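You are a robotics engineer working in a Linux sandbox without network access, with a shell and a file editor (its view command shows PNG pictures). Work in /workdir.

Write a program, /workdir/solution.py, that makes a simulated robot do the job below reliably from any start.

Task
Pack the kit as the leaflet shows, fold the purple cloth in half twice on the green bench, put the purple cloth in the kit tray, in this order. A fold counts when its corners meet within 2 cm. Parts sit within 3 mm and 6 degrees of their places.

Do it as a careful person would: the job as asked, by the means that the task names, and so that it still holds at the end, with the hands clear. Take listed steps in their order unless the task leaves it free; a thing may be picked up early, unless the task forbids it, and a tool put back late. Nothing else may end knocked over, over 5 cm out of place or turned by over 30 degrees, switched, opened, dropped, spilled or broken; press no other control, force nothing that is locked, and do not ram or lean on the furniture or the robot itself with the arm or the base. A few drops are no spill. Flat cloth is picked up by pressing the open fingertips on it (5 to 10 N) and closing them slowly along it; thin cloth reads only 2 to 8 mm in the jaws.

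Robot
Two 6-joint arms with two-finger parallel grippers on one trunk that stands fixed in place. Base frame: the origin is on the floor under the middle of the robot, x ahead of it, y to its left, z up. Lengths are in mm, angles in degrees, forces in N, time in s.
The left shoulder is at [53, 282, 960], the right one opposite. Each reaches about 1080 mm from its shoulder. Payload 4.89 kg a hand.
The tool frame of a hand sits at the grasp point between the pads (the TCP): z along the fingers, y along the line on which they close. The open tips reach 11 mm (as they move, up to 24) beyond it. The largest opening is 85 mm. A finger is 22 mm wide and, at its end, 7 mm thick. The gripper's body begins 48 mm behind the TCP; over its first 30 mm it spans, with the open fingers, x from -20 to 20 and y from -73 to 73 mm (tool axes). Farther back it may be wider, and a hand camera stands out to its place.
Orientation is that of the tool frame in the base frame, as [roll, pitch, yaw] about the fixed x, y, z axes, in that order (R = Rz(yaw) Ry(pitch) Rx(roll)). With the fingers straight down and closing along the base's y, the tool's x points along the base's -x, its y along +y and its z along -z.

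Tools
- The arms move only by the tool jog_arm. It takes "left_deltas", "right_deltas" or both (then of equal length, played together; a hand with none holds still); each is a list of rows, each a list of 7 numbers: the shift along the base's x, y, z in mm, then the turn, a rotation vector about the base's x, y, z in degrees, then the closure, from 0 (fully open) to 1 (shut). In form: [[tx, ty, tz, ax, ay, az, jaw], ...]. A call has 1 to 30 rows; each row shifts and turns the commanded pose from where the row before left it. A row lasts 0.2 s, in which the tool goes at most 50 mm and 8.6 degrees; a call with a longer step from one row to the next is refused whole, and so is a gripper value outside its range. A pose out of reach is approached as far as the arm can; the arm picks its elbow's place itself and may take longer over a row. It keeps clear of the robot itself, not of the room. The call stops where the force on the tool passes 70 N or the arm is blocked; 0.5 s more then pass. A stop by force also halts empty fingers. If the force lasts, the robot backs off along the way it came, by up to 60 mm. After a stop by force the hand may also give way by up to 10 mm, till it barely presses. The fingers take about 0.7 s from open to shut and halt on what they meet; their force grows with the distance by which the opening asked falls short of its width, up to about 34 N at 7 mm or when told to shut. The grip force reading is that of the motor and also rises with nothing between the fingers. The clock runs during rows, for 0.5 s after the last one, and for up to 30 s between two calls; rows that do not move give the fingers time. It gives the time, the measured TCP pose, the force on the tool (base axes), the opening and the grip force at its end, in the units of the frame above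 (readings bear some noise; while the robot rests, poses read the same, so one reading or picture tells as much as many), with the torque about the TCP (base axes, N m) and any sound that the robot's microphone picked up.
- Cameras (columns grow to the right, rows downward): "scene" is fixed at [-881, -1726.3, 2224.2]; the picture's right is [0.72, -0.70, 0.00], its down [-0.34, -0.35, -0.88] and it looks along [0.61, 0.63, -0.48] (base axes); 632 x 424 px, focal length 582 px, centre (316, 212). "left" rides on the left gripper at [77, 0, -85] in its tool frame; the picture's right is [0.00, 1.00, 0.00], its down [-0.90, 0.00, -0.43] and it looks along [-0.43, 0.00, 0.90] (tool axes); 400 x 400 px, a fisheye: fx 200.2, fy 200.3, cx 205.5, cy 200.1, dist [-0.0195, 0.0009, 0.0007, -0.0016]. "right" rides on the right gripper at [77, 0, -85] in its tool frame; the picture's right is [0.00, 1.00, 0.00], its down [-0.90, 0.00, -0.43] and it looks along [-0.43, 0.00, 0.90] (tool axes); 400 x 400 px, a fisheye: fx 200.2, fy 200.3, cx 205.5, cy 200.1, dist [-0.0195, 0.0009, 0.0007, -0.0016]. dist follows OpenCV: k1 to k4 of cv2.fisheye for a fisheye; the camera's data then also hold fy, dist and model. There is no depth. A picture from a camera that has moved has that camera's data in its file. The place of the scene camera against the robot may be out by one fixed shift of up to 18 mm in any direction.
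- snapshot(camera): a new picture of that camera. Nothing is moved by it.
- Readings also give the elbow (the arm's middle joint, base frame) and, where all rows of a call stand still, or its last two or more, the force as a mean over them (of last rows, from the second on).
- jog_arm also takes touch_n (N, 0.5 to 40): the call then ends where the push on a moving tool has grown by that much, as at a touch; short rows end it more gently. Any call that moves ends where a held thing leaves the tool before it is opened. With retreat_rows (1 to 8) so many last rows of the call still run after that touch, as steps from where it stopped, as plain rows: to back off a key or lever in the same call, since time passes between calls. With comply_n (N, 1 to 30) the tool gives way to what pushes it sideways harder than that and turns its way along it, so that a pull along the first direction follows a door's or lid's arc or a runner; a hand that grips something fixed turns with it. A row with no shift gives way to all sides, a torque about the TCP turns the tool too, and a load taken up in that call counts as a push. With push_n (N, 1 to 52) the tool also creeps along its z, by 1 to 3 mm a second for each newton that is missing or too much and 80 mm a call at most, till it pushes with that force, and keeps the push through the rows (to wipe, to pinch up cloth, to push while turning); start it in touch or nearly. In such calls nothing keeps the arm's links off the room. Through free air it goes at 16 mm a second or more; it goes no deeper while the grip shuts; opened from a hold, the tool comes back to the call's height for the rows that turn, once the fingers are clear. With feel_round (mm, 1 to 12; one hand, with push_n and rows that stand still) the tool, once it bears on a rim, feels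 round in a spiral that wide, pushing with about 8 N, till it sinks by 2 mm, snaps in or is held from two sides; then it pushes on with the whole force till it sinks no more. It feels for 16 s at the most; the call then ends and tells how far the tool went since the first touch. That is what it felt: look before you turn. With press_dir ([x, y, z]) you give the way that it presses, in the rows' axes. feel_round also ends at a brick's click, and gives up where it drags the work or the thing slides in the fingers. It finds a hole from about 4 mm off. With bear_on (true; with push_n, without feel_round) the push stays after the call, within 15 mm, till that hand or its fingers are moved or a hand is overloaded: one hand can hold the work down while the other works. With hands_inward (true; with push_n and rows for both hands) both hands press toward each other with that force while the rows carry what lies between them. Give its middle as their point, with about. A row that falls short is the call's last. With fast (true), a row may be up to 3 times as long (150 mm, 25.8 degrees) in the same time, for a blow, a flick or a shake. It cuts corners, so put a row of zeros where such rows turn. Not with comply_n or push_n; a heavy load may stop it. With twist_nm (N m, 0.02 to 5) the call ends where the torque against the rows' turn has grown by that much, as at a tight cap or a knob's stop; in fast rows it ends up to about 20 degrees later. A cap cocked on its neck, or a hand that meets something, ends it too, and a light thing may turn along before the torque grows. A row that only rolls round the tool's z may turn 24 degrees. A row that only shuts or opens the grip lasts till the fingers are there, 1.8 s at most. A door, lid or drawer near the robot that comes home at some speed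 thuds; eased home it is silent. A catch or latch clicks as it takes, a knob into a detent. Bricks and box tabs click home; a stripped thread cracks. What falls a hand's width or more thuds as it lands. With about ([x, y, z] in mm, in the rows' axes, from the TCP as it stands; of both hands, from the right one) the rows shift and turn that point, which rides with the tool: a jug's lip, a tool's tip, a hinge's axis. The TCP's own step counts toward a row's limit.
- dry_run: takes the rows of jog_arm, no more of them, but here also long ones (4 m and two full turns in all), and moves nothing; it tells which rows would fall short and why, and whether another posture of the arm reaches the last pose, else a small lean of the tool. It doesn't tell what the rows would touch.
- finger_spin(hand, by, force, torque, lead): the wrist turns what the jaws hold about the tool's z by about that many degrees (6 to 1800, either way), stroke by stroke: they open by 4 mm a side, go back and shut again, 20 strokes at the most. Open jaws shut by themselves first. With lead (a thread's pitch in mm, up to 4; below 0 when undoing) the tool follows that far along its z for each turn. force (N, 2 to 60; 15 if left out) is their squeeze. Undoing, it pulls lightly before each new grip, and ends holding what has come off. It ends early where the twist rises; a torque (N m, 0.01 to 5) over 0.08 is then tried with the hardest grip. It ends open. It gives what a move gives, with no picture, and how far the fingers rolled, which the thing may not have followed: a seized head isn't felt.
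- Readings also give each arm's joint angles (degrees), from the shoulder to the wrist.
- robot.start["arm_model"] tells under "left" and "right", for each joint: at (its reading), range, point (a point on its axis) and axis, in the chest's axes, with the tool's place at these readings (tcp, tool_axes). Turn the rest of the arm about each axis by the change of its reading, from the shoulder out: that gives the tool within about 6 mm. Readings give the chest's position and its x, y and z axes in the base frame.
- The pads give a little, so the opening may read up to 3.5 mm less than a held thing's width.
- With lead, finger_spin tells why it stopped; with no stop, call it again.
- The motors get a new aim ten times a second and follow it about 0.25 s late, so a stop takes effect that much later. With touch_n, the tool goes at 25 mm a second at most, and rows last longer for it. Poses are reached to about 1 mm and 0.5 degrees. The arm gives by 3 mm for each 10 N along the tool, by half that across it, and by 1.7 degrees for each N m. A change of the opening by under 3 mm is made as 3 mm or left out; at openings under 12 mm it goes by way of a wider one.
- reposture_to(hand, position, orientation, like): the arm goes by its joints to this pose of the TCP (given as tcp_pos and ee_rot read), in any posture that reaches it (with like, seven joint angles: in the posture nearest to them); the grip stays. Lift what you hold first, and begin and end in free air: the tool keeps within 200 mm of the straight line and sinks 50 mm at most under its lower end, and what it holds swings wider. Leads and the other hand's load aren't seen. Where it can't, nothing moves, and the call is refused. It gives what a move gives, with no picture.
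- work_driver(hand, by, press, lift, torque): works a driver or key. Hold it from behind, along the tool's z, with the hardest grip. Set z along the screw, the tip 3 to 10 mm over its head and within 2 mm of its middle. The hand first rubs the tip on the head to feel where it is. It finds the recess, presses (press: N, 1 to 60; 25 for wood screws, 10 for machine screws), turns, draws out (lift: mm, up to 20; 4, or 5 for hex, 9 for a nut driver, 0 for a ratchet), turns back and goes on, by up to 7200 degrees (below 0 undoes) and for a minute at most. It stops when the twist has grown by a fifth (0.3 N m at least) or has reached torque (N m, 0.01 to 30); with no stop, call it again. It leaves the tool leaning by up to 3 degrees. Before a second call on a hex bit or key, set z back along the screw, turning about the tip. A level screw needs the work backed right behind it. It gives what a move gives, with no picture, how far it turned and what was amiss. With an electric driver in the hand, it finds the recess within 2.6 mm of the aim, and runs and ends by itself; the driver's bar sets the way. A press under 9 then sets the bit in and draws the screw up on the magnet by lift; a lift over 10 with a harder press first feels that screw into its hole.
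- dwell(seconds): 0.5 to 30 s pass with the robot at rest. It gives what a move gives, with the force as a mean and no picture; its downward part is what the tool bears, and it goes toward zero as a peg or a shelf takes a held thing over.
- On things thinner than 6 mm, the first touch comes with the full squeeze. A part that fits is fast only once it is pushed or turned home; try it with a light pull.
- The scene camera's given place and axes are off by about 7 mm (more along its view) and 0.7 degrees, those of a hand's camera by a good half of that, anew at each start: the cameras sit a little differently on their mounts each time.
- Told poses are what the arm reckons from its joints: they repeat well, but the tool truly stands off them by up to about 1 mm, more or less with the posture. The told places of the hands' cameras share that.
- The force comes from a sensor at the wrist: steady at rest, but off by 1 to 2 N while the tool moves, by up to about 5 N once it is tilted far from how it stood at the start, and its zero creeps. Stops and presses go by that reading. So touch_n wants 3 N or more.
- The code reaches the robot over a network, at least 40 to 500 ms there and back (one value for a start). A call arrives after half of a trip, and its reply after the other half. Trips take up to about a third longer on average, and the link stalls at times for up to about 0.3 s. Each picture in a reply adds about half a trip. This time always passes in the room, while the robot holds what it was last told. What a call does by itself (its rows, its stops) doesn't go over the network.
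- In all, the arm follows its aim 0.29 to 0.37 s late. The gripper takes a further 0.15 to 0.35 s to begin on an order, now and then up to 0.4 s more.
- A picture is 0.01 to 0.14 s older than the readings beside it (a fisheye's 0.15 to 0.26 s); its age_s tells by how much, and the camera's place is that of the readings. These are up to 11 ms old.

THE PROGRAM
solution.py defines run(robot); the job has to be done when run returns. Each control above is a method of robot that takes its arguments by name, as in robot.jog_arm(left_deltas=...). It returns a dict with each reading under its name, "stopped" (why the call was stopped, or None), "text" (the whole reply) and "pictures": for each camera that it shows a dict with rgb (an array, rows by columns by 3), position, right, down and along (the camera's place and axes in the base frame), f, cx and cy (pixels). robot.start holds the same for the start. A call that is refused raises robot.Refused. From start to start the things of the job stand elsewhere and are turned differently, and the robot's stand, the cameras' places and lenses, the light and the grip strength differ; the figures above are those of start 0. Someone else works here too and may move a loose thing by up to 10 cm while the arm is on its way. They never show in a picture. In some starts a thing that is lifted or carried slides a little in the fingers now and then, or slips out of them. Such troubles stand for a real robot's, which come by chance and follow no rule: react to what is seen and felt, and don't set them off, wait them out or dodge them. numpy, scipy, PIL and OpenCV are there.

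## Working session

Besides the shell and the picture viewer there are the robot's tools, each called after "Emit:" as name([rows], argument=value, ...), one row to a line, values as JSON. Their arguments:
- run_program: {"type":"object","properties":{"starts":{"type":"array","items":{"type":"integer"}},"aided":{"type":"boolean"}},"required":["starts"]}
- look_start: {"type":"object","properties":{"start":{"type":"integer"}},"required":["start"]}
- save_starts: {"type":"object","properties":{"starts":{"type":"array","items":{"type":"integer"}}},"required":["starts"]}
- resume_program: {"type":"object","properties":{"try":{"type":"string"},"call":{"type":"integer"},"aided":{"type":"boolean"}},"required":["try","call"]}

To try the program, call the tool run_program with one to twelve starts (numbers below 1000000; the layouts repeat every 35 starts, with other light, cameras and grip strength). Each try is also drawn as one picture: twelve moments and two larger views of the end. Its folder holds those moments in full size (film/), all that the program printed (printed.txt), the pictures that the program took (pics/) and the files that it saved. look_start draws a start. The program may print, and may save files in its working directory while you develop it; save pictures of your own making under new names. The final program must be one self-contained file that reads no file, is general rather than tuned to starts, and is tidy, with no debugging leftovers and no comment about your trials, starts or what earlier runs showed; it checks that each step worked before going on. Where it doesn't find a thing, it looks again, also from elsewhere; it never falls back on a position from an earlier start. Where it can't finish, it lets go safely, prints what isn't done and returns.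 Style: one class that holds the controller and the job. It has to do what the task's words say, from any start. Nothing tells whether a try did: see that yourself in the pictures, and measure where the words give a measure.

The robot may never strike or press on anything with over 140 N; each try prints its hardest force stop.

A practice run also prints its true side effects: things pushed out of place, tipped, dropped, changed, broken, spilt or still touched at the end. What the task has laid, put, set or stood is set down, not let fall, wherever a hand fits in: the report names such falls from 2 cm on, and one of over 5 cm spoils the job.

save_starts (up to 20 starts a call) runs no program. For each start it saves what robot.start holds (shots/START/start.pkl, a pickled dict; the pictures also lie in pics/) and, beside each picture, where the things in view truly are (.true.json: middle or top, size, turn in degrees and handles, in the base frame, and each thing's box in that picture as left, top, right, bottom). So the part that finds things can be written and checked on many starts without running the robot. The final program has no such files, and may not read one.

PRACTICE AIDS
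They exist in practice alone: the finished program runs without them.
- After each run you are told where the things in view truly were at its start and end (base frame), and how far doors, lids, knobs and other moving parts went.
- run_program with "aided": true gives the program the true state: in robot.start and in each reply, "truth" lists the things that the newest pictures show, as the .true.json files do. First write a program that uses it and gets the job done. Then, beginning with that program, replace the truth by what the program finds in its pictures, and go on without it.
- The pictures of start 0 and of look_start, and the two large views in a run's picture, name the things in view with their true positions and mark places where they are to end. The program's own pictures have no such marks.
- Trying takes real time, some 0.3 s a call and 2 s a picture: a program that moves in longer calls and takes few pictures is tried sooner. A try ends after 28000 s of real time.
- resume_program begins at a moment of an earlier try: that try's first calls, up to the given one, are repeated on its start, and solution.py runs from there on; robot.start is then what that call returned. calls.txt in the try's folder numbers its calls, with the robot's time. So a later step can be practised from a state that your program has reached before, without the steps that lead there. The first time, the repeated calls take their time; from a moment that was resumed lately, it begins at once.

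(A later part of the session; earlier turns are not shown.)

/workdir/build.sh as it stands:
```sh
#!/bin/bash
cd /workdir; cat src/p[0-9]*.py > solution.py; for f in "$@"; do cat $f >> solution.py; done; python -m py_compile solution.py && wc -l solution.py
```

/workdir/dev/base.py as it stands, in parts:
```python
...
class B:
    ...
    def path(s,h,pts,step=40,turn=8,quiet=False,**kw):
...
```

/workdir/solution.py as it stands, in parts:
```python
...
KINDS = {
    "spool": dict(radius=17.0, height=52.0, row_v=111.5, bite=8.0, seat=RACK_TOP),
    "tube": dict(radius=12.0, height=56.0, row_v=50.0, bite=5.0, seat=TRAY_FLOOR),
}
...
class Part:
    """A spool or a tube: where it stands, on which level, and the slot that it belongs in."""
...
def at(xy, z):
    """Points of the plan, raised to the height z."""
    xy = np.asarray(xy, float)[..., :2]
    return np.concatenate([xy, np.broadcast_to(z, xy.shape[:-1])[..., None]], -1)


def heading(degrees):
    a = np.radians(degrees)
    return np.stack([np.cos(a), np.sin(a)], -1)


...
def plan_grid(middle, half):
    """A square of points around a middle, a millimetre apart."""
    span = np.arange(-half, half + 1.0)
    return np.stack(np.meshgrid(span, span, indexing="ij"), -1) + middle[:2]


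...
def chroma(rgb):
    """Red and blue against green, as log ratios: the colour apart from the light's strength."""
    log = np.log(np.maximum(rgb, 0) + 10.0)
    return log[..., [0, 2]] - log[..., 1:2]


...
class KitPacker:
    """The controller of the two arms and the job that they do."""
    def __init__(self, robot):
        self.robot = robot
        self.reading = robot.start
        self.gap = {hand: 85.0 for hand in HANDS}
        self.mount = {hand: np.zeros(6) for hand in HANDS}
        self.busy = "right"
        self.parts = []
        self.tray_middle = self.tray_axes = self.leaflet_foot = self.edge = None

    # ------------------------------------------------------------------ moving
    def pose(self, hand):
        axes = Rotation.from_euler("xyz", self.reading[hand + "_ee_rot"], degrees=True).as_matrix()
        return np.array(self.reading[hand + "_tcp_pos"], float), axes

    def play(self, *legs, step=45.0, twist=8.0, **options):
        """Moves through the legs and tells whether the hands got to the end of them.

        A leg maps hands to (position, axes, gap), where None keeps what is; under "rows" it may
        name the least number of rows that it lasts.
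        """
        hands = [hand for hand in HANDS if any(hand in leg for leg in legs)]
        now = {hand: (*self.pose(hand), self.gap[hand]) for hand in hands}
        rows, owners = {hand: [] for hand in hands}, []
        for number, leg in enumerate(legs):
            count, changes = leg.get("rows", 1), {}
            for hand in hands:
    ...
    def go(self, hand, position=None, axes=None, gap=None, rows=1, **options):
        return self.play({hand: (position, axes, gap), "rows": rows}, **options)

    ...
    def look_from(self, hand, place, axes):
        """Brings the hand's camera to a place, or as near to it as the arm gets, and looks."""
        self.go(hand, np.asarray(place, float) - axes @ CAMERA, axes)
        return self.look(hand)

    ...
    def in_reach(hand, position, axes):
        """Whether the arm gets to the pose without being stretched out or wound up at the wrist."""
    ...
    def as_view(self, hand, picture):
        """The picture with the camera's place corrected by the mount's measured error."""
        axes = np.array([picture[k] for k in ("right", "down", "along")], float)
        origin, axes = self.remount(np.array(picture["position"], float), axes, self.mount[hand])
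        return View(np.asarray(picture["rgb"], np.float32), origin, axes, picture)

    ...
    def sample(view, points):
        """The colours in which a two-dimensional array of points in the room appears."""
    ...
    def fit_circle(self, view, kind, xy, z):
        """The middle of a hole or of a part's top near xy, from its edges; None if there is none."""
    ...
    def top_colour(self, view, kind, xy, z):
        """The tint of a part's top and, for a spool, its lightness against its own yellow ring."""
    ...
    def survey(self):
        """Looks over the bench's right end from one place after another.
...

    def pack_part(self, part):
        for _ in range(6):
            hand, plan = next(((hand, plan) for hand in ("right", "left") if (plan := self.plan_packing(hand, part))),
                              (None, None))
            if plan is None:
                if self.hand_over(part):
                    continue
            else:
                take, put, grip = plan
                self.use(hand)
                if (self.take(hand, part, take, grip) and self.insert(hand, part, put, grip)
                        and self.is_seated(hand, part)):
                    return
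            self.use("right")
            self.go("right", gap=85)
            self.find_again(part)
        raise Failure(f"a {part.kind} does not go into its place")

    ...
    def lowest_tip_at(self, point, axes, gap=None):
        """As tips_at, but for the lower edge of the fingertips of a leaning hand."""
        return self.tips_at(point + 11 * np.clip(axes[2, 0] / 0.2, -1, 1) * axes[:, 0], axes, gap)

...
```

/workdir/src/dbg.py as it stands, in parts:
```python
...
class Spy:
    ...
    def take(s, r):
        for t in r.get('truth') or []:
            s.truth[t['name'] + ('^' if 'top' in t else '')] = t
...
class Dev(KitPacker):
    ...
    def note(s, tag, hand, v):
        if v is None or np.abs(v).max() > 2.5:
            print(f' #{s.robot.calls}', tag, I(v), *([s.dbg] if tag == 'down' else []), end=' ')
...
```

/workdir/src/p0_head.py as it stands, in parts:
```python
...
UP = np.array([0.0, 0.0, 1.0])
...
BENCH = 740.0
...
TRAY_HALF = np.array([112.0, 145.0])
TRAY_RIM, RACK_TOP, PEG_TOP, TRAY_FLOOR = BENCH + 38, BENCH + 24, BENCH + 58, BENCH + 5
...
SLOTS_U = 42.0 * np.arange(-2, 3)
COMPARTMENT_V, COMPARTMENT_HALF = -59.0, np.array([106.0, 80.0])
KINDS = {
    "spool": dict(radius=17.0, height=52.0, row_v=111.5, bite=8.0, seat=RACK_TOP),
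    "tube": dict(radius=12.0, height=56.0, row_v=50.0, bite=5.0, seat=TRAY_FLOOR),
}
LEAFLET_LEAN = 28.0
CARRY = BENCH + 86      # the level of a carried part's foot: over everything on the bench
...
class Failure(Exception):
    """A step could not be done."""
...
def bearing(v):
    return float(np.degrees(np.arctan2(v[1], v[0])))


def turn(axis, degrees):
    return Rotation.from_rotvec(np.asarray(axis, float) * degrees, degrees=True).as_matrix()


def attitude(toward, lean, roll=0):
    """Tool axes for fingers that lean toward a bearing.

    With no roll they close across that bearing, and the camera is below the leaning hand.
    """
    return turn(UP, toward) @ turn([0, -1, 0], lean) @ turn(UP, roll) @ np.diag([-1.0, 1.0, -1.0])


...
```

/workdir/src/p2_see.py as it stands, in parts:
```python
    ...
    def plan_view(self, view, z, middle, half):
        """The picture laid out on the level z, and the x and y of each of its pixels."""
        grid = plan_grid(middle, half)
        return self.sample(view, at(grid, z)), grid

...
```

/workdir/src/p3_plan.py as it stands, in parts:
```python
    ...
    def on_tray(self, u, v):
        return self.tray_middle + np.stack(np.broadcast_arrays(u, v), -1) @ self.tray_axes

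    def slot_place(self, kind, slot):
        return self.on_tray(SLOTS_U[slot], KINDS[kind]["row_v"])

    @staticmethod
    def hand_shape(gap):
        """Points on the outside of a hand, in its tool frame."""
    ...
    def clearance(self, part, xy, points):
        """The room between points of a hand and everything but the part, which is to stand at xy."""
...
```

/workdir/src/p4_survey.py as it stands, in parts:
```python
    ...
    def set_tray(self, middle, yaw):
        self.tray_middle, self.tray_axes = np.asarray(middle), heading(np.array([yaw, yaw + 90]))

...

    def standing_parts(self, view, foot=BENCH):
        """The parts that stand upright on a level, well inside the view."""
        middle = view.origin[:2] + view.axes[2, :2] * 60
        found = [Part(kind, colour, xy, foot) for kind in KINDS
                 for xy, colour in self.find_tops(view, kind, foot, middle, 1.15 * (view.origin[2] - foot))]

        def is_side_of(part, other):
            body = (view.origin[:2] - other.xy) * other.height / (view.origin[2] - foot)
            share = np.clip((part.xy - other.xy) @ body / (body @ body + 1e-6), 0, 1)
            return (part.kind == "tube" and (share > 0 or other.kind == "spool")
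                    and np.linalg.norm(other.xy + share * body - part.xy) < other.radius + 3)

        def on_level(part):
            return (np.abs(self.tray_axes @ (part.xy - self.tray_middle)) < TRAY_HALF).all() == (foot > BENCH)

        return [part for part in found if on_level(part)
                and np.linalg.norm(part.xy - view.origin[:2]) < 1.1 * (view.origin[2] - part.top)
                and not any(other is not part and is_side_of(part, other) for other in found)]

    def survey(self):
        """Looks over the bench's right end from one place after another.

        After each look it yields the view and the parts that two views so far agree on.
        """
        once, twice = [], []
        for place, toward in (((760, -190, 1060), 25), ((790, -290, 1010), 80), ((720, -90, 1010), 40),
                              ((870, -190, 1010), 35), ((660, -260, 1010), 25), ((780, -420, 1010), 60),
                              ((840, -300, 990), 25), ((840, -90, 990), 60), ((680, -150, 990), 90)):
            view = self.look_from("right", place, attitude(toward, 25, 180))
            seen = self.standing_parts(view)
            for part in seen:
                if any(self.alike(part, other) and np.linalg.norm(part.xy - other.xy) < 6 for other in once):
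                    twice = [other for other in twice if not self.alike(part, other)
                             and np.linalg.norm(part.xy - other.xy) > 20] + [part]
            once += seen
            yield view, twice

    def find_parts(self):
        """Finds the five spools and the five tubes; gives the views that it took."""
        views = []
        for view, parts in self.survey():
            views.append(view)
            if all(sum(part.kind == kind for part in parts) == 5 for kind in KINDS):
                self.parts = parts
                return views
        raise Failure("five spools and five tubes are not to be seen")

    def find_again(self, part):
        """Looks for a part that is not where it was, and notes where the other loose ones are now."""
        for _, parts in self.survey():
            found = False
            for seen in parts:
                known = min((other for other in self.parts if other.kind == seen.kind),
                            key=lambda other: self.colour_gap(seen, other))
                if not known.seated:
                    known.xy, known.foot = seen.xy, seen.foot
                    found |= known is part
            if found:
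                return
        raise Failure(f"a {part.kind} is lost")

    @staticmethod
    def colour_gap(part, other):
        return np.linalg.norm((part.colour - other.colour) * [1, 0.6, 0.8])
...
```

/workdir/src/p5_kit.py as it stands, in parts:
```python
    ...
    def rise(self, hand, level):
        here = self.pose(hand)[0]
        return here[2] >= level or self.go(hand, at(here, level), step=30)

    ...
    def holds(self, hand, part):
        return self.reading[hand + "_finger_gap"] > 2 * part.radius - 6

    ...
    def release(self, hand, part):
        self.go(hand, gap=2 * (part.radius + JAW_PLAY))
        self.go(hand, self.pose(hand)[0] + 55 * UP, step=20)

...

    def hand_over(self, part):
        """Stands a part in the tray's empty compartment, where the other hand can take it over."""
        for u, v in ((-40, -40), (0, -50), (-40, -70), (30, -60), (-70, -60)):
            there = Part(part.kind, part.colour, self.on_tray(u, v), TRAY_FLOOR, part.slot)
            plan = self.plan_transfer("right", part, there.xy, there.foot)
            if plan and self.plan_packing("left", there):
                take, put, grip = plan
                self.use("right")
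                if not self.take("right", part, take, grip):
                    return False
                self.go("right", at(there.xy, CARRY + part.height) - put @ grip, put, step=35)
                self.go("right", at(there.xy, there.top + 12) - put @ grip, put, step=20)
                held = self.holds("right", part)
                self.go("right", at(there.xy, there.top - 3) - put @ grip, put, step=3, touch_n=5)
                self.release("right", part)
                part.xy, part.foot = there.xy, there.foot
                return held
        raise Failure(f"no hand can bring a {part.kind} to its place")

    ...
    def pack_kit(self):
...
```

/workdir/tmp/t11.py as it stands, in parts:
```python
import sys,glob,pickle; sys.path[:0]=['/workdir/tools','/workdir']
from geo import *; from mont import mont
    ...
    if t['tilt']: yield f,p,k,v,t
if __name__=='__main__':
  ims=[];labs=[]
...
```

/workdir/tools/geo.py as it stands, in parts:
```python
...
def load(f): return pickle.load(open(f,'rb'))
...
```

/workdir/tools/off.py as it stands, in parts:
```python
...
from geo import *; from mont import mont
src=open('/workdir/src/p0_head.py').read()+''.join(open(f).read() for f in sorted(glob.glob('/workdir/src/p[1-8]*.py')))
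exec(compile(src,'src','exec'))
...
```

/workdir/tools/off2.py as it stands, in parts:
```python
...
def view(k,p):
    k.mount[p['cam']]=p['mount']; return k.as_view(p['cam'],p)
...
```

View /workdir/tmp/a.png

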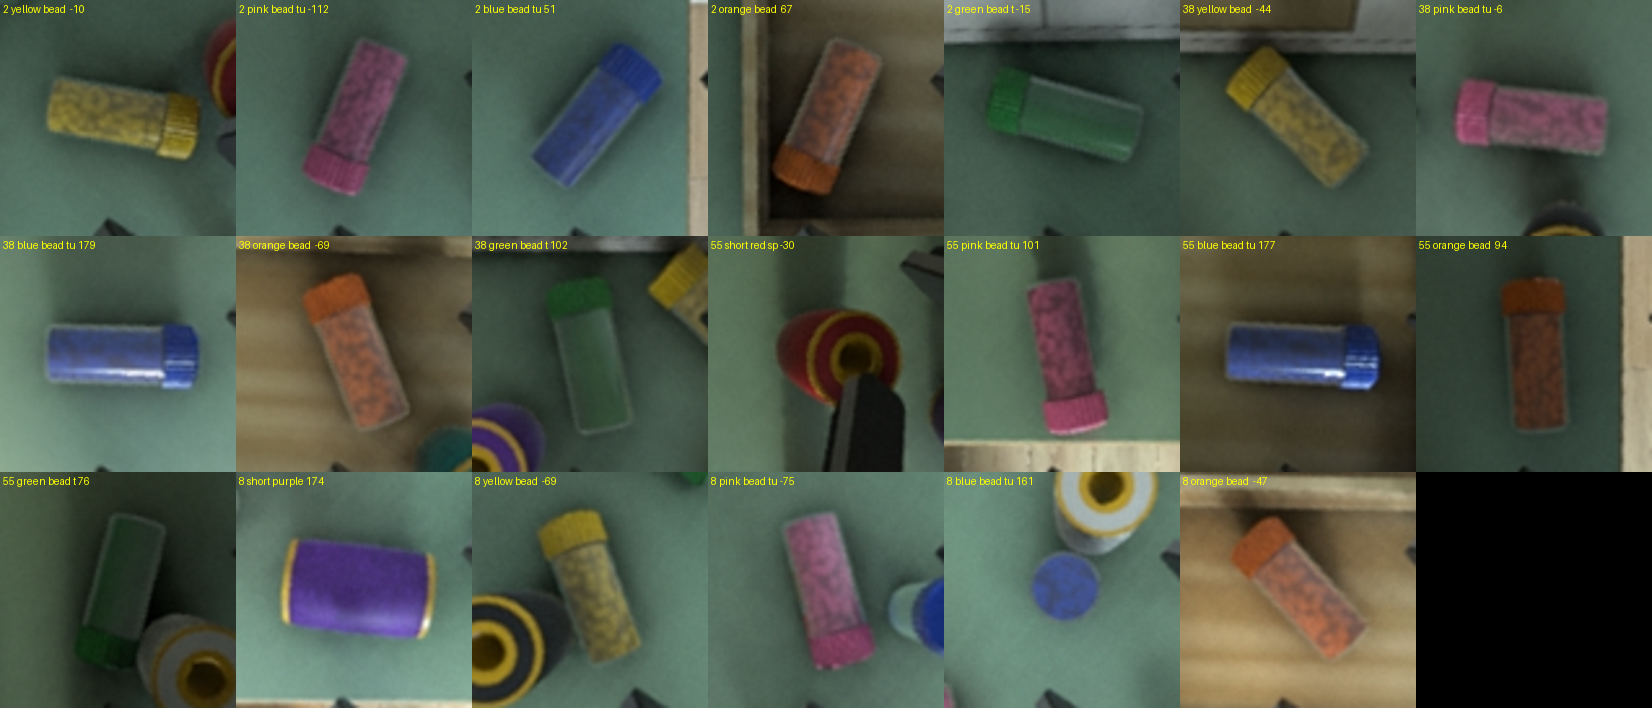

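```bash
cd /workdir; cat > tmp/t12.py <<'E'
import sys,glob,pickle,time; sys.path[:0]=['/workdir/tools','/workdir']
import numpy as np, cv2
import solution as S
from solution import *
def find_lying(self, view, part, foot, middle, half, step):
    best=(-9,None,None)
    length, r = int(part.height)//2, int(part.radius)
    for way in range(0,360,step):
        grid = middle[:2] + plan_grid(np.zeros(2), half) @ heading(np.array([way, way + 90]))
        unlike = np.linalg.norm(chroma(self.sample(view, at(grid, foot + part.radius))) - np.float32(part.colour[:2]), axis=-1)
        def patch(along, across, size):
            return np.roll(cv2.blur(unlike, size[::-1]), (-along, -across), (0, 1))
        w = 2*r-5
        cap = patch(length-6,0,(9,w)); 
        edges=[patch(length+4,0,(5,w))-cap, patch(-length-4,0,(5,w))-patch(-length+6,0,(9,w))]
        for along in (-length+8,0,length-8):
            for s in (-1,1): edges.append(patch(along,s*(r+3),(13,5))-patch(along,s*(r-5),(13,5)))
        edges=np.array(edges)
        m = np.sqrt(np.maximum(edges,0)).mean(0)**2 + 0.5*np.sort(edges,0)[1] - 0.3*cap
        k=np.unravel_index(m.argmax(),m.shape)
        if m[k]>best[0]: best=(m[k],grid[k],way,cap[k],np.sort(edges[:,k[0],k[1]])[:2])
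    return best
def colours(d):
    out={}
    for f in sorted(glob.glob(d+'/v*survey.pkl')):
        p=pickle.load(open(f,'rb')); k=KitPacker.__new__(KitPacker); k.mount={'right':p['mount']}; v=k.as_view('right',p)
        for t in p['truth']:
            kind='spool' if 'spool' in t['name'] else 'tube' if 'tube' in t['name'] else None
            if kind and np.linalg.norm(np.array(t['centre'][:2])-v.origin[:2])<200:
                z=740+KINDS[kind]['height']; xy=k.fit_circle(v,kind,t['centre'],z)
                if xy is not None: out[t['name']]=Part(kind,k.top_colour(v,kind,xy,z),xy)
    return out
if __name__=='__main__':
  for d in sorted(glob.glob('/workdir/runs/062_*')):
    cs=colours(d)
    for f in sorted(glob.glob(d+'/v*'+sys.argv[1]+'.pkl')):
        p=pickle.load(open(f,'rb')); k=KitPacker.__new__(KitPacker); k.mount={'right':p['mount']}; v=k.as_view('right',p)
        ts=[t for t in p['truth'] if t['name'] in cs]
        t=min(ts,key=lambda t:np.linalg.norm(np.array(t['centre'][:2])-v.origin[:2]))
        if sys.argv[1]=='pack_part':
            q=pickle.load(open(glob.glob(f"{d}/v{int(f.split('/v')[1][:3])+1:03d}*")[0],'rb')); nm=min((t for t in q['truth'] if t['name'] in cs),key=lambda t:np.linalg.norm(np.array(t['centre'][:2])-q['position'][:2]))['name']
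            t=next((t for t in ts if t['name']==nm),None)
            if t is None: continue
        part=cs[t['name']]; t0=time.time(); foot=745 if 5<(t['centre'][2]-740-(part.radius if t['tilt']==90 else part.height/2)+2) else 740
        b=find_lying(k,v,part,foot,v.origin,int(sys.argv[2]),int(sys.argv[3]))
        print(d[-7:],t['name'][:12],t['tilt'],foot,f'{b[0]:.2f}',(b[1]-t['centre'][:2]).round(1),b[2],f'{b[3]:.2f}',b[4].round(2),f'{time.time()-t0:.1f}s')
E
python tmp/t12.py view_it 70 4; python tmp/t12.py pack_part 200 12
```

```text
_start2 short red sp 0 740 0.17 [ 0.9 -8.4] 84 0.46 [0.01 0.03] 0.5s
_start2 short teal s 0 740 -0.02 [-36.5  79.7] 76 0.54 [0. 0.] 0.5s
_start2 short purple 0 745 0.22 [2.4 5.6] 260 0.52 [0.01 0.03] 0.5s
_start2 short white  0 740 0.16 [ 64.3 -21.4] 288 0.04 [0.01 0.08] 0.5s
_start2 yellow bead  90 740 0.64 [ 0.6 -2.7] 264 0.21 [0.23 0.37] 0.5s
_start2 pink bead tu 90 740 0.97 [ 0.3 -1.8] 160 0.07 [0.55 0.64] 0.5s
_start2 blue bead tu 90 740 0.63 [ 1.7 -2.8] 320 0.17 [0.36 0.39] 0.5s
_start2 orange bead  90 745 0.18 [-1.3 -1.2] 156 0.06 [0.02 0.06] 0.5s
_start2 green bead t 90 740 0.29 [-1.   1.6] 68 0.07 [0.04 0.13] 0.5s
start38 short black  0 740 -0.02 [-9.1 78.7] 144 0.23 [-0.01  0.01] 0.5s
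start38 short red sp 0 740 0.15 [-7. -2.] 0 0.48 [0.   0.01] 0.5s
start38 short teal s 0 745 0.07 [-33.5 -65.3] 192 0.52 [-0.09  0.1 ] 0.5s
start38 short purple 0 740 0.15 [-6.  -4.9] 28 0.50 [0.   0.01] 0.5s
start38 yellow bead  90 740 0.52 [-0.1  1.6] 44 0.16 [0.2  0.28] 0.5s
start38 pink bead tu 90 740 0.85 [0.2 1.6] 84 0.05 [0.42 0.51] 0.5s
start38 blue bead tu 90 740 0.54 [-0.9 -1.8] 268 0.27 [0.18 0.38] 0.5s
start38 orange bead  90 745 0.16 [2.2 1.6] 16 0.13 [0.03 0.09] 0.5s
start38 green bead t 90 740 0.21 [ 0.7 -0.6] 12 0.11 [0.06 0.08] 0.5s
start55 short black  0 740 0.15 [-67.3  -6.7] 240 0.06 [0.06 0.09] 0.5s
start55 short red sp 0 740 0.13 [-0.8 -3.6] 344 0.91 [0.22 0.26] 0.5s
start55 short teal s 0 745 0.10 [-7.4 80.5] 144 0.34 [0.03 0.06] 0.5s
start55 short purple 0 740 0.15 [-7.6 -5.7] 24 0.52 [0.   0.01] 0.5s
start55 short white  0 740 0.10 [-58.6  11.2] 256 0.07 [0.01 0.01] 0.5s
start55 short red sp 15 740 0.40 [-1.6 -6. ] 276 0.63 [0.16 0.37] 0.5s
start55 pink bead tu 90 740 1.09 [-1.4 -1.2] 192 0.02 [0.67 0.67] 0.5s
start55 blue bead tu 90 745 0.97 [-0.8 -2.2] 268 0.13 [0.58 0.63] 0.5s
start55 orange bead  90 740 0.80 [ 0.1 -0.4] 4 0.11 [0.4  0.47] 0.5s
start55 short white  0 740 0.16 [-23.3  14.3] 184 0.07 [-0.1   0.07] 0.5s
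_start8 short black  0 740 0.02 [ 4.8 -4.2] 220 0.40 [0.01 0.08] 0.5s
_start8 short teal s 0 740 -0.04 [-3.6  6. ] 116 0.53 [0.   0.01] 0.5s
_start8 short purple 90 740 0.91 [ 0.9 -1.4] 264 0.17 [0.6 0.6] 0.5s
_start8 short white  0 740 0.21 [57.9 38. ] 264 0.03 [0.06 0.15] 0.5s
_start8 yellow bead  90 740 0.48 [ 2.5 -0.1] 20 0.37 [0.24 0.27] 0.5s
_start8 pink bead tu 90 740 0.91 [-1.5 -0.6] 196 0.04 [0.55 0.55] 0.5s
_start8 blue bead tu 180 740 0.22 [11.2 -9.1] 136 0.40 [0.01 0.2 ] 0.5s
_start8 orange bead  90 745 0.12 [21.3 36. ] 260 0.27 [0.02 0.06] 0.5s
_start2 short red sp 0 740 0.23 [ 2.4 -0.4] 36 0.66 [0.11 0.14] 1.5s
_start2 short teal s 0 740 0.06 [173.2 107.8] 84 0.55 [-0.01  0.  ] 1.5s
_start2 short purple 0 745 0.49 [117.1 200.3] 12 0.29 [0.14 0.24] 1.4s
_start2 short white  0 740 0.13 [-67.9 212.7] 132 0.08 [-0.04  0.  ] 1.5s
_start2 yellow bead  90 740 0.72 [ 0.4 -2.4] 264 0.19 [0.29 0.43] 1.4s
_start2 pink bead tu 90 740 1.05 [-0.9  0.1] 156 0.07 [0.66 0.69] 1.5s
_start2 blue bead tu 90 740 0.77 [ 2.6 -2.8] 324 0.06 [0.41 0.46] 1.3s
_start2 orange bead  90 745 0.24 [-2.1 -0.8] 156 0.13 [0.08 0.13] 1.5s
_start2 green bead t 90 740 0.39 [-0.2  1.1] 72 0.10 [0.16 0.23] 1.5s
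start38 short black  0 740 0.33 [-140.5  211.7] 348 0.11 [0.01 0.22] 1.4s
start38 short red sp 0 740 0.14 [11.9  1.8] 192 0.48 [-0.05  0.02] 1.5s
start38 short teal s 0 745 0.19 [ 116.7 -167.7] 192 0.50 [-0.01  0.08] 1.4s
start38 short purple 0 740 0.41 [2.8 0.5] 24 0.59 [0.21 0.34] 1.3s
start38 yellow bead  90 740 0.62 [0.7 2.3] 48 0.16 [0.29 0.32] 1.5s
start38 pink bead tu 90 740 0.83 [0.1 2.8] 84 0.04 [0.47 0.5 ] 1.5s
start38 blue bead tu 90 740 0.47 [-1.4 -2.3] 276 0.21 [0.17 0.23] 1.5s
start38 orange bead  90 745 0.15 [3.4 3.5] 12 0.14 [0.02 0.08] 1.5s
start38 green bead t 90 740 0.25 [4.5 0.8] 12 0.12 [0.11 0.11] 1.1s
start55 short black  0 740 0.16 [-262.1   88.2] 288 0.04 [-0.01 -0.01] 1.1s
start55 short red sp 0 740 0.17 [-6.2 -3.1] 12 0.48 [0.01 0.02] 1.0s
start55 short teal s 0 745 0.19 [ 104.1 -172.8] 192 0.40 [0.   0.04] 1.0s
start55 short purple 0 740 0.21 [0.6 1.3] 36 0.77 [0.14 0.2 ] 1.0s
start55 short white  0 740 0.19 [-144.4 -171.6] 144 0.08 [0.01 0.02] 1.1s
start55 short red sp 0 740 0.23 [-6.6  1.7] 336 0.70 [0.14 0.22] 1.1s
start55 pink bead tu 90 740 1.10 [-0.8 -0.6] 192 0.05 [0.71 0.71] 1.0s
start55 blue bead tu 90 745 0.49 [-2.2 -0.9] 84 0.37 [0.13 0.3 ] 1.1s
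start55 orange bead  90 740 0.66 [ 2.9 -1. ] 0 0.24 [0.32 0.42] 1.2s
start55 short white  0 740 0.18 [-52.3  95.1] 216 0.08 [0.01 0.07] 1.4s
_start8 short black  0 740 0.17 [ 29.7 168.9] 144 0.35 [0.1  0.13] 1.5s
_start8 short teal s 0 740 0.12 [ 50.9 132.3] 72 0.61 [0.01 0.11] 1.6s
_start8 short purple 90 740 0.44 [154.5 405.1] 0 0.03 [0.07 0.14] 1.5s
_start8 short white  0 740 0.16 [-215.1   47. ] 144 0.15 [-0.    0.02] 1.4s
_start8 yellow bead  90 740 0.35 [5.5 0.7] 12 0.48 [0.14 0.24] 1.4s
_start8 pink bead tu 90 740 0.83 [ 0.8 -0.1] 192 0.16 [0.49 0.56] 1.4s
_start8 blue bead tu 180 740 0.33 [8.  0.6] 0 0.46 [0.16 0.29] 1.5s
_start8 orange bead  90 745 0.07 [19.3 40.1] 264 0.22 [0.01 0.05] 1.5s
```

```bash
cd /workdir; cat > tmp/t13.py <<'E'
import sys; sys.path[:0]=['/workdir/tmp']
from t12 import *
from multiprocessing import Pool
def find_lying(self, view, part, foot, middle, half, step, P):
    best=(-9,None,None)
    end, r = int(part.height)//2, int(part.radius)
    own=np.float32(part.colour[:2])
    for way in range(0,360,step):
        grid = middle[:2] + plan_grid(np.zeros(2), half) @ heading(np.array([way, way + 90]))
        tint = cv2.blur(chroma(self.sample(view, at(grid, foot + part.radius))), (5,5))
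        def patch(along, across):
            return np.roll(tint, (-along, -across), (0, 1))
        pairs=[((a,s*(r-5)),(a,s*(r+3))) for a in (6-end,-8,8,end-6) for s in (-1,1)]+[((s*(end-5),c),(s*(end+4),c)) for s in (-1,1) for c in (-5,5)]
        inside=np.array([patch(*i) for i,_ in pairs]); outside=np.array([patch(*o) for _,o in pairs])
        edges=np.linalg.norm(inside-outside,axis=-1)
        unlike=np.linalg.norm(inside-own,axis=-1); sat=np.linalg.norm(inside,axis=-1)
        cap=unlike[[6,7,10,11]].mean(0); bi=[0,1,2,3,4,5,8,9]
        body=inside[bi]; uneven=np.linalg.norm(body-body.mean(0),axis=-1).mean(0)
        m=np.sqrt(np.minimum(edges,P[0])).mean(0)**2 - P[1]*cap - P[2]*uneven - P[3]*np.linalg.norm(body.mean(0)-own*(0.65 if part.kind=='tube' else 1),axis=-1)
        k=np.unravel_index(m.argmax(),m.shape)
        if m[k]>best[0]: best=(m[k],grid[k],way,cap[k],uneven[k],np.linalg.norm(body.mean(0)[k]-0.65*own))
    return best
def cases(tag):
  for d in sorted(glob.glob('/workdir/runs/062_*')):
    cs=colours(d)
    for f in sorted(glob.glob(d+'/v*'+tag+'.pkl')):
        p=pickle.load(open(f,'rb')); k=KitPacker.__new__(KitPacker); k.mount={'right':p['mount']}; v=k.as_view('right',p)
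        ts=[t for t in p['truth'] if t['name'] in cs]
        t=min(ts,key=lambda t:np.linalg.norm(np.array(t['centre'][:2])-v.origin[:2]))
        if tag=='pack_part':
            q=pickle.load(open(glob.glob(f"{d}/v{int(f.split('/v')[1][:3])+1:03d}*")[0],'rb')); nm=min((t for t in q['truth'] if t['name'] in cs),key=lambda t:np.linalg.norm(np.array(t['centre'][:2])-q['position'][:2]))['name']
            t=next((t for t in ts if t['name']==nm),None)
            if t is None: continue
        part=cs[t['name']]; foot=745 if 5<(t['centre'][2]-740-(part.radius if t['tilt']==90 else part.height/2)+2) else 740
        yield d,k,v,part,foot,t
def job(c):
    d,k,v,part,foot,t=c; t0=time.time()
    b=find_lying(k,v,part,foot,v.origin,int(sys.argv[2]),int(sys.argv[3]),eval(sys.argv[4]))
    return f"{d[-2:]} {t['name'][:10]} {t['tilt']:3.0f} {foot} {b[0]:.2f} {(b[1]-t['centre'][:2]).round().astype(int)} {b[2]} {np.round(b[3:],2)} {time.time()-t0:.0f}s"
if __name__=='__main__':
    cv2.setNumThreads(1)
    cs=sorted(cases(sys.argv[1]),key=lambda c:-c[5]['tilt'])
    with Pool(4) as P: print('\n'.join(P.map(job,cs)))
E
nproc; python tmp/t13.py pack_part 200 12 "(0.5,0.3,0.5,0.3)"
```

```text
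2
t8 blue bead  180 740 0.09 [10  0] 180 [0.45 0.11 0.23] 12s
t2 yellow bea  90 740 0.36 [ 1 -1] 264 [0.08 0.06 0.19] 13s
t2 pink bead   90 740 0.47 [ 1 -1] 156 [0.04 0.03 0.  ] 13s
t2 blue bead   90 740 0.43 [ 1 -2] 324 [0.04 0.04 0.09] 12s
t2 orange bea  90 745 0.21 [0 1] 156 [0.07 0.04 0.22] 13s
t2 green bead  90 740 0.24 [0 3] 72 [0.05 0.04 0.09] 12s
38 yellow bea  90 740 0.32 [-1  0] 48 [0.08 0.04 0.3 ] 12s
38 pink bead   90 740 0.44 [1 2] 84 [0.03 0.02 0.11] 12s
38 blue bead   90 740 0.27 [-1 -1] 264 [0.19 0.08 0.24] 12s
38 orange bea  90 745 0.21 [6 2] 24 [0.08 0.05 0.12] 12s
38 green bead  90 740 0.12 [4 1] 12 [0.08 0.02 0.22] 12s
55 pink bead   90 740 0.46 [1 0] 192 [0.05 0.03 0.04] 12s
55 blue bead   90 745 0.18 [-1 -1] 264 [0.43 0.04 0.16] 12s
55 orange bea  90 740 0.33 [ 2 -1] 0 [0.2  0.05 0.28] 12s
t8 short purp  90 740 0.17 [187 433] 192 [0.2  0.09 0.08] 13s
t8 yellow bea  90 740 0.07 [4 0] 12 [0.46 0.03 0.51] 13s
t8 pink bead   90 740 0.41 [1 1] 192 [0.14 0.04 0.06] 12s
t8 orange bea  90 745 0.10 [2 1] 48 [0.16 0.08 0.27] 12s
t2 short red    0 740 -0.19 [ -65 -173] 252 [0.86 0.18 0.73] 13s
t2 short teal   0 740 -0.03 [6 5] 48 [0.62 0.1  0.15] 13s
t2 short purp   0 745 0.02 [122 201] 192 [0.53 0.11 0.09] 13s
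t2 short whit   0 740 0.14 [-227  -34] 108 [0.04 0.02 0.08] 13s
38 short blac   0 740 0.16 [-131  213] 168 [0.09 0.03 0.03] 13s
38 short red    0 740 -0.15 [69  0] 180 [1.   0.08 0.59] 13s
38 short teal   0 745 -0.04 [ 150 -191] 264 [0.41 0.24 0.21] 12s
38 short purp   0 740 -0.12 [8 3] 24 [1.05 0.11 0.07] 12s
55 short blac   0 740 0.11 [-264   88] 108 [0.06 0.02 0.01] 13s
55 short red    0 740 -0.30 [ 66 180] 0 [0.83 0.04 0.43] 13s
55 short teal   0 745 -0.02 [174 138] 84 [0.36 0.03 0.14] 12s
55 short purp   0 740 -0.18 [29 81] 240 [0.87 0.09 1.05] 13s
55 short whit   0 740 0.12 [-174 -160] 336 [0.06 0.02 0.05] 13s
55 short red    0 740 -0.08 [2 0] 168 [0.45 0.3  0.33] 13s
55 short whit   0 740 0.15 [220 270] 180 [0.14 0.23 0.17] 12s
t8 short blac   0 740 0.05 [ 29 173] 96 [0.32 0.17 0.4 ] 12s
t8 short teal   0 740 -0.11 [ 129 -139] 0 [0.43 0.18 0.24] 13s
t8 short whit   0 740 0.14 [-235  -89] 144 [0.04 0.01 0.05] 12s
```

```bash
cd /workdir; python - <<'E'
import re
def sub(f,a,b,n=1):
    s=open(f).read(); assert s.count(a)>=1,(f,a); open(f,'w').write(s.replace(a,b) if n==0 else s.replace(a,b,n))
# seeing
s=open('src/p2_see.py').read().rstrip('\n')+'''

    def find_lying(self, view, part, foot, half):
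        """The best match to a part on its side below the camera: how good it is, the part's middle
        and the bearing of its top end, which on a tube has the strongest colour."""
        margin, own = 70, part.colour[:2]
        image, grid = self.plan_view(view, foot + part.radius, view.origin, half + margin)
        tint = cv2.blur(chroma(image), (5, 5))
        tops = 2 * np.argwhere(np.linalg.norm(tint - own, axis=-1)[margin:-margin:2, margin:-margin:2] < 0.55) + margin
        alongs = np.r_[np.linspace(0, 12 - part.height, 4), 12 - part.height, 0]
        inner = np.array([(along, side * (part.radius - 5)) for along in alongs for side in (-1, 1)])
        outer = inner + np.array([(0, -8), (0, 8)] * 4 + [(-10, 0)] * 2 + [(10, 0)] * 2)
        best = (-np.inf, None, None)
        for way in range(0, 360, 4) if len(tops) else ():
            axes = heading(np.array([way, way + 90]))
            inside, outside = (tint[tuple(np.rint(tops[:, None] + spots @ axes).astype(int).T)]
                               for spots in (inner, outer))
            cap, body = inside[:2], inside[2:8]
            match = (np.sqrt(np.minimum(np.linalg.norm(inside - outside, axis=-1), 0.5)).mean(0) ** 2
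                     - 0.3 * np.linalg.norm(cap - own, axis=-1).mean(0)
                     - 0.5 * np.linalg.norm(body - body.mean(0), axis=-1).mean(0)
                     - 0.3 * np.linalg.norm(body.mean(0) - KINDS[part.kind]["tint"] * own, axis=-1))
            if match.max() > best[0]:
                best = (match.max(), grid[tuple(tops[match.argmax()])] - (part.height / 2 - 6) * axes[0], way)
        return best

'''
open('src/p2_see.py','w').write(s)
sub('src/p0_head.py','''KINDS = {
    "spool": dict(radius=17.0, height=52.0, row_v=111.5, bite=8.0, seat=RACK_TOP),
    "tube": dict(radius=12.0, height=56.0, row_v=50.0, bite=5.0, seat=TRAY_FLOOR),
}''','''KINDS = {   # bite: how far below its top a part is held; tint: how strong its side's colour is beside its top's
    "spool": dict(radius=17.0, height=52.0, row_v=111.5, bite=8.0, seat=RACK_TOP, tint=1.0),
    "tube": dict(radius=12.0, height=56.0, row_v=50.0, bite=5.0, seat=TRAY_FLOOR, tint=0.65),
}''')
E
./build.sh; cat > tmp/t14.py <<'E'
import sys; sys.path[:0]=['/workdir/tmp']
from t13 import *
for tag,half in (('pack_part',200),('view_it',60)):
  for d,k,v,part,foot,t in sorted(cases(tag),key=lambda c:-c[5]['tilt']):
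    t0=time.time(); b=k.find_lying(v,part,foot if half<100 else 742,half)
    if t['tilt'] or b[0]>0.03: print(f"{d[-2:]} {t['name'][:10]} {t['tilt']:3.0f} {b[0]:.2f} {None if b[1] is None else (b[1]-t['centre'][:2]).round().astype(int)} {b[2]} {time.time()-t0:.0f}s")
E
python tmp/t14.py
```

```text
1367 solution.py
t8 blue bead  180 0.06 [9 0] 184 0s
t2 yellow bea  90 0.37 [ 0 -1] 264 0s
t2 pink bead   90 0.47 [-1  0] 156 0s
t2 blue bead   90 0.43 [ 0 -3] 320 0s
t2 orange bea  90 0.21 [-2  1] 152 0s
t2 green bead  90 0.26 [-2 -1] 76 0s
38 yellow bea  90 0.32 [-1  1] 48 0s
38 pink bead   90 0.42 [0 0] 84 0s
38 blue bead   90 0.26 [-1 -1] 272 0s
38 orange bea  90 0.20 [4 2] 24 2s
38 green bead  90 0.10 [3 0] 12 0s
55 pink bead   90 0.46 [-2 -1] 192 0s
55 blue bead   90 0.21 [-1  1] 272 0s
55 orange bea  90 0.32 [ 1 -1] 4 0s
t8 short purp  90 0.14 [158 409] 156 0s
t8 yellow bea  90 0.03 [ 3 -1] 12 0s
t8 pink bead   90 0.40 [1 2] 192 0s
t8 orange bea  90 0.11 [3 2] 40 0s
t2 short whit   0 0.10 [-239   -2] 296 5s
38 short blac   0 0.09 [-13 155] 84 6s
55 short blac   0 0.12 [ 61 193] 260 5s
55 short whit   0 0.09 [-106   28] 328 5s
55 short whit   0 0.18 [-127  239] 84 5s
t8 short blac   0 0.03 [ 26 154] 56 1s
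t8 short whit   0 0.17 [-239   61] 336 4s
t8 blue bead  180 0.02 [12 -6] 156 0s
t2 yellow bea  90 0.31 [ 1 -1] 264 0s
t2 pink bead   90 0.45 [ 2 -2] 156 0s
t2 blue bead   90 0.34 [ 2 -3] 320 0s
t2 orange bea  90 0.21 [ 1 -1] 156 0s
t2 green bead  90 0.14 [-2  0] 72 0s
38 yellow bea  90 0.22 [-1  1] 48 0s
38 pink bead   90 0.42 [ 0 -1] 84 0s
38 blue bead   90 0.26 [ 0 -2] 268 0s
38 orange bea  90 0.17 [ 2 -1] 24 0s
38 green bead  90 0.06 [1 0] 12 0s
55 pink bead   90 0.45 [-2 -1] 192 0s
55 blue bead   90 0.43 [-1 -1] 264 0s
55 orange bea  90 0.37 [-1 -1] 4 0s
t8 short purp  90 0.39 [2 1] 84 0s
t8 yellow bea  90 0.14 [1 0] 24 0s
t8 pink bead   90 0.43 [-2 -1] 196 0s
t8 orange bea  90 0.06 [ 0 -1] 44 0s
55 short red   15 -0.13 [  1 -10] 100 0s
t2 short whit   0 0.05 [74 -8] 192 0s
55 short blac   0 0.06 [ 33 -62] 108 0s
55 short whit   0 0.03 [31 -7] 176 0s
55 short whit   0 0.10 [-7 -9] 232 0s
t8 short whit   0 0.05 [ 26 -15] 92 0s
```

```bash
cd /workdir; python - <<'E'
def sub(f,a,b,n=1):
    s=open(f).read(); assert s.count(a)>=1,(f,a); open(f,'w').write(s.replace(a,b) if n==0 else s.replace(a,b,n))
sub('src/p0_head.py','''        self.parts = []
        self.tray_middle = self.tray_axes = self.leaflet_foot = self.edge = None
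''','''        self.parts, self.bench_spots = [], []
        self.view = self.tray_middle = self.tray_axes = self.leaflet_foot = self.edge = self.square = None
''')
sub('src/p3_plan.py','''    @staticmethod
    def hand_shape(gap):''','''    def level_at(self, xy):
        """The level on which a thing would stand at these points: the bench, the tray's floor or its rack."""
        uv = (xy - self.tray_middle) @ self.tray_axes.T
        in_hole = np.hypot(np.abs(uv[..., :1] - SLOTS_U).min(-1), uv[..., 1] - KINDS["tube"]["row_v"]) < 5
        sunk = in_hole | (uv[..., 1] < COMPARTMENT_V + COMPARTMENT_HALF[1])
        return np.select([(np.abs(uv) > TRAY_HALF).any(-1), sunk], [BENCH, TRAY_FLOOR], RACK_TOP)

    @staticmethod
    def hand_shape(gap):''')
s=open('src/p3_plan.py').read().rstrip('\n')+'''

    def plan_righting(self, part, way):
        """How the right hand takes a part that lies with its top toward a bearing, and sets it down
        on a free spot: upright, or else lying so that it can be stood up from there.

        Gives the hand's poses at both ends, the spot, and whether the part will stand; or None.
        """
        axis, middle = at(heading(way), 0), at(part.xy, part.foot + part.radius)
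        shape = self.hand_shape(2 * part.radius + 10)
        body = middle + np.array([end * axis + side * np.cross(UP, axis) for end, side in product(
            part.height / 2 * np.linspace(-1, 1, 3), (-part.radius, part.radius))])

        def room(tcp, axes, *load):
            if not (self.in_reach("right", tcp, axes) and self.in_reach("right", tcp + 110 * UP, axes)):
                return -np.inf
            points = np.vstack([tcp + shape @ axes.T, *load])
            floor = (points[:, 2] - self.level_at(points[:, :2])).min()
            return min(self.clearance(part, np.zeros(2), points), 5 * floor + 5, 8)

        takes = []
        for lean, roll, tilt, shift in product((-40, -20, 0, 20, 32, 45, 55), (0, 180), (0, -10, 10), (-6, -16, 6)):
            axes = turn(axis, tilt) @ attitude(way + 180, lean, roll)
            tcp = self.lowest_tip_at(at(middle + shift * axis, part.foot + 2 + 0.4 * abs(tilt)), axes)[0]
            takes.append((room(tcp, axes) - 0.2 * abs(tilt) - 0.1 * abs(shift + 6), tcp, axes, lean))
        takes.sort(key=lambda take: -take[0])
        spots = self.bench_spots + [self.on_tray(0, COMPARTMENT_V)]
        upended = turn(np.cross(axis, UP), 90)
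        for upright, least in product((True, False), (4, 0)):
            swings = [turn(UP, yaw) @ upended for yaw in range(0, 360, 20)] if upright else [turn(UP, 230 - way)]
            for (room_from, tcp, axes, lean), swing, spot in product(takes, swings, spots):
                if room_from > least and (lean > 30 or not upright):
                    there = at(spot, self.level_at(spot) + (part.height / 2 if upright else part.radius))
                    put = there + swing @ (tcp - middle), swing @ axes
                    if room(*put, there + (body - middle) @ swing.T + UP) > least:
                        return (tcp, axes), put, spot, upright
        return None

'''
open('src/p3_plan.py','w').write(s)
f='src/p4_survey.py'
sub(f,'''    def standing_parts(self, view, foot=BENCH):''','''    def standing_parts(self, view, foot):''')
sub(f,'''        def on_level(part):
            return (np.abs(self.tray_axes @ (part.xy - self.tray_middle)) < TRAY_HALF).all() == (foot > BENCH)

        return [part for part in found if on_level(part)
''','''        return [part for part in found if self.level_at(part.xy) == foot
''')
sub(f,'''    def survey(self):
        """Looks over the bench's right end from one place after another.

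        After each look it yields the view and the parts that two views so far agree on.
        """
        once, twice = [], []
        for place, toward in (((760, -190, 1060), 25), ((790, -290, 1010), 80), ((720, -90, 1010), 40),
                              ((870, -190, 1010), 35), ((660, -260, 1010), 25), ((780, -420, 1010), 60),
                              ((840, -300, 990), 25), ((840, -90, 990), 60), ((680, -150, 990), 90)):
            view = self.look_from("right", place, attitude(toward, 25, 180))
            seen = self.standing_parts(view)
''','''    def survey(self, *levels):
        """Looks over the bench's right end and the tray from one place after another.

        After each look it yields the view and the standing parts that two views so far agree on.
        """
        once, twice = [], []
        for place, toward in (((760, -190, 1060), 25), ((790, -290, 1010), 80), ((720, -90, 1010), 40),
                              ((870, -190, 1010), 35), (at(self.tray_middle - [40, 0], 1010), 50),
                              (at(self.tray_middle + [20, -60], 1010), 40), ((660, -260, 1010), 25),
                              ((780, -420, 1010), 60), ((840, -300, 990), 25), ((840, -90, 990), 60),
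                              ((680, -150, 990), 90)):
            view = self.look_from("right", place, attitude(toward, 25, 180))
            seen = [part for foot in levels for part in self.standing_parts(view, foot)]
''')
sub(f,'''        for view, parts in self.survey():
            views.append(view)
            if all(sum(part.kind == kind for part in parts) == 5 for kind in KINDS):
                self.parts = parts
''','''        for view, parts in self.survey(BENCH):
            views.append(view)
            if all(sum(part.kind == kind for part in parts) == 5 for kind in KINDS):
                self.parts, self.bench_spots = parts, [part.xy for part in parts]
''')
sub(f,'''        """Looks for a part that is not where it was, and notes where the other loose ones are now."""
        for _, parts in self.survey():
            found = False
''','''        """Looks for a part that is not where it was, and notes where the other loose ones are now.

        A part that has fallen over is stood up again.
        """
        views = []
        for view, parts in self.survey(BENCH, TRAY_FLOOR, RACK_TOP):
            views.append(view)
            found = False
''')
sub(f,'''            if found:
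                return
        raise Failure(f"a {part.kind} is lost")
''','''            if found:
                return
        matches = sorted((self.find_lying(view, part, TRAY_FLOOR, 170) for view in views), key=lambda m: -m[0])
        if not any(match > 0 and self.stand_up(part, xy) for match, xy, _ in matches[:4]):
            raise Failure(f"a {part.kind} is lost")
''')
f='src/p5_kit.py'
sub(f,'''    def hand_over(self, part):''','''    def set_down(self, hand, part, tcp, axes):
        """Brings the held part over a pose, lowers it till it touches and lets go."""
        self.go(hand, tcp + 90 * UP, axes, step=35)
        self.go(hand, tcp + 12 * UP, axes, step=20)
        self.go(hand, tcp - 4 * UP, axes, step=3, touch_n=5)
        self.release(hand, part)

    def stand_up(self, part, xy):
        """Stands up a part that lies near xy; False if it is not there or cannot be got at."""
        def unwind(gap=None):       # by way of the middle of the wrist's range
            self.rise("right", CARRY + 45)
            self.go("right", (self.pose("right")[0] + [760, -180, 900]) / 2, attitude(-15, 0), gap)

        for _ in range(4):
            view = self.look_from("right", at(xy, BENCH + 220), attitude(50, 25, 180))
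            foot = float(self.level_at(xy))
            match, xy, way = self.find_lying(view, part, foot, 60)
            if match < 0:
                return False
            part.xy, part.foot = xy, foot
            plan = self.plan_righting(part, way)
            self.note("righting", "right", [match * 100, *xy, way] + ([*plan[2], plan[3]] if plan else []))
            if plan is None:
                return False
            (tcp, axes), put, spot, upright = plan
            unwind(2 * part.radius + 10)
            self.play(*({"right": (tcp + up * UP, axes, None)} for up in (110, 62)))
            self.go("right", tcp, axes, step=5, touch_n=8)
            self.go("right", gap=0)
            held = self.holds("right", part)
            if held:
                unwind()
                self.set_down("right", part, *put)
                xy = spot
            else:
                self.release("right", part)
            unwind(85)
            if held and upright:
                part.xy, part.foot = spot, float(self.level_at(spot))
                return True
        return False

    def hand_over(self, part):''')
sub(f,'''                self.go("right", at(there.xy, CARRY + part.height) - put @ grip, put, step=35)
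                self.go("right", at(there.xy, there.top + 12) - put @ grip, put, step=20)
                held = self.holds("right", part)
                self.go("right", at(there.xy, there.top - 3) - put @ grip, put, step=3, touch_n=5)
                self.release("right", part)
                part.xy, part.foot = there.xy, there.foot
                return held
''','''                self.set_down("right", part, at(there.xy, there.top) - put @ grip, put)
                part.xy, part.foot = there.xy, there.foot
                return True
''')
E
cat > src/x2.py <<'E'
class Y(Dev):
    def insert(s, hand, part, axes, grip):
        if (part.kind, part.slot) in s.todo and hand == 'right':
            s.todo.remove((part.kind, part.slot)); rng = s.rng
            p, A = s.pose(hand); q = at(s.slot_place('tube', part.slot) - 85 * heading(bearing(axes[:, 0])), p[2])
            s.go(hand, p + rng.uniform(0, 1) * (q - p), turn(at(heading(rng.uniform(0, 360)), 0), 12) @ A); s.go(hand, gap=60); s.go(hand, None, A, 0)
            print(' DROP', end=' ')
        return super().insert(hand, part, axes, grip)
    def pack_part(s, part):
        print(); s.cur = part; super().pack_part(part)
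def run(robot):
    d = Y(Spy(robot)); d.rng = np.random.default_rng(int(robot.start['left_tcp_pos'][0] * 10))
    d.todo = [('spool', int(d.rng.integers(5)))] + [('tube', k) for k in range(5)]
    try: d.pack_kit(); print('DONE')
    except Exception: print(traceback.format_exc()[-300:])
E
./build.sh src/dbg.py src/x2.py; cat > tmp/t15.py <<'E'
import sys,time; sys.path[:0]=['/workdir']
from solution import *
k=KitPacker.__new__(KitPacker); k.set_tray([780,107],-92); k.leaflet_foot=983
P=[[815,-190],[784,-66],[698,-227],[847,-83],[766,-130],[904,-166],[843,-263],[669,-52],[636,-245],[847,-136]]
k.bench_spots=[np.array(p,float) for p in P]
k.parts=[Part('spool',None,k.slot_place('spool',i),RACK_TOP,i,True) for i in range(5)]+[Part('tube',None,k.bench_spots[5+i],BENCH,i) for i in range(5)]
rng=np.random.default_rng(0); part=k.parts[5]
for i in range(40):
    xy=rng.uniform([630,-350],[950,190]); way=rng.integers(360); part.xy=xy; part.foot=float(k.level_at(xy))
    ends=xy+np.array([-28,0,28])[:,None]*heading(way)
    if k.clearance(part,np.zeros(2),at(ends,part.foot+10))<12 or np.ptp(k.level_at(ends)): continue
    t=time.time(); p=k.plan_righting(part,way); o=f'{xy.round()} {part.foot} {way} {time.time()-t:.1f}s '
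    if p: o+=f'{p[2].round()} {p[3]} lean {np.degrees(np.arccos(-p[0][1][2,2])):.0f} {np.degrees(np.arccos(-p[1][1][2,2])):.0f}'
    if p and not p[3]:
        part.xy=p[2]; part.foot=float(k.level_at(p[2])); p=k.plan_righting(part,230); o+=f' -> {p and p[3]}'
    print(o)
E
python tmp/t15.py
```

```text
1461 solution.pyTraceback (most recent call last):
  File "<stdin>", line 3, in <module>
  File "<stdin>", line 2, in sub
AssertionError: ('src/p0_head.py', '        self.parts = []\n        self.tray_middle = self.tray_axes = self.leaflet_foot = self.edge = None\n')
Traceback (most recent call last):
  File "/workdir/tmp/t15.py", line 9, in <module>
    xy=rng.uniform([630,-350],[950,190]); way=rng.integers(360); part.xy=xy; part.foot=float(k.level_at(xy))
                                                                                             ^^^^^^^^^^
AttributeError: 'KitPacker' object has no attribute 'level_at'
```

```bash
cd /workdir; grep -n "self.parts = \[\]" -A2 src/*.py; ls /tmp/bash_jobs.$UID/ | tail -3; ls /tmp/bash_jobs.$UID/$(ls -t /tmp/bash_jobs.$UID | sed -n 2p)
```

```text
src/p1_move.py:10:        self.parts = []
src/p1_move.py-11-        self.tray_middle = self.tray_axes = self.leaflet_foot = self.edge = None
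src/p1_move.py-12-
1d146c17e2e5
1d146c17e2e5
```

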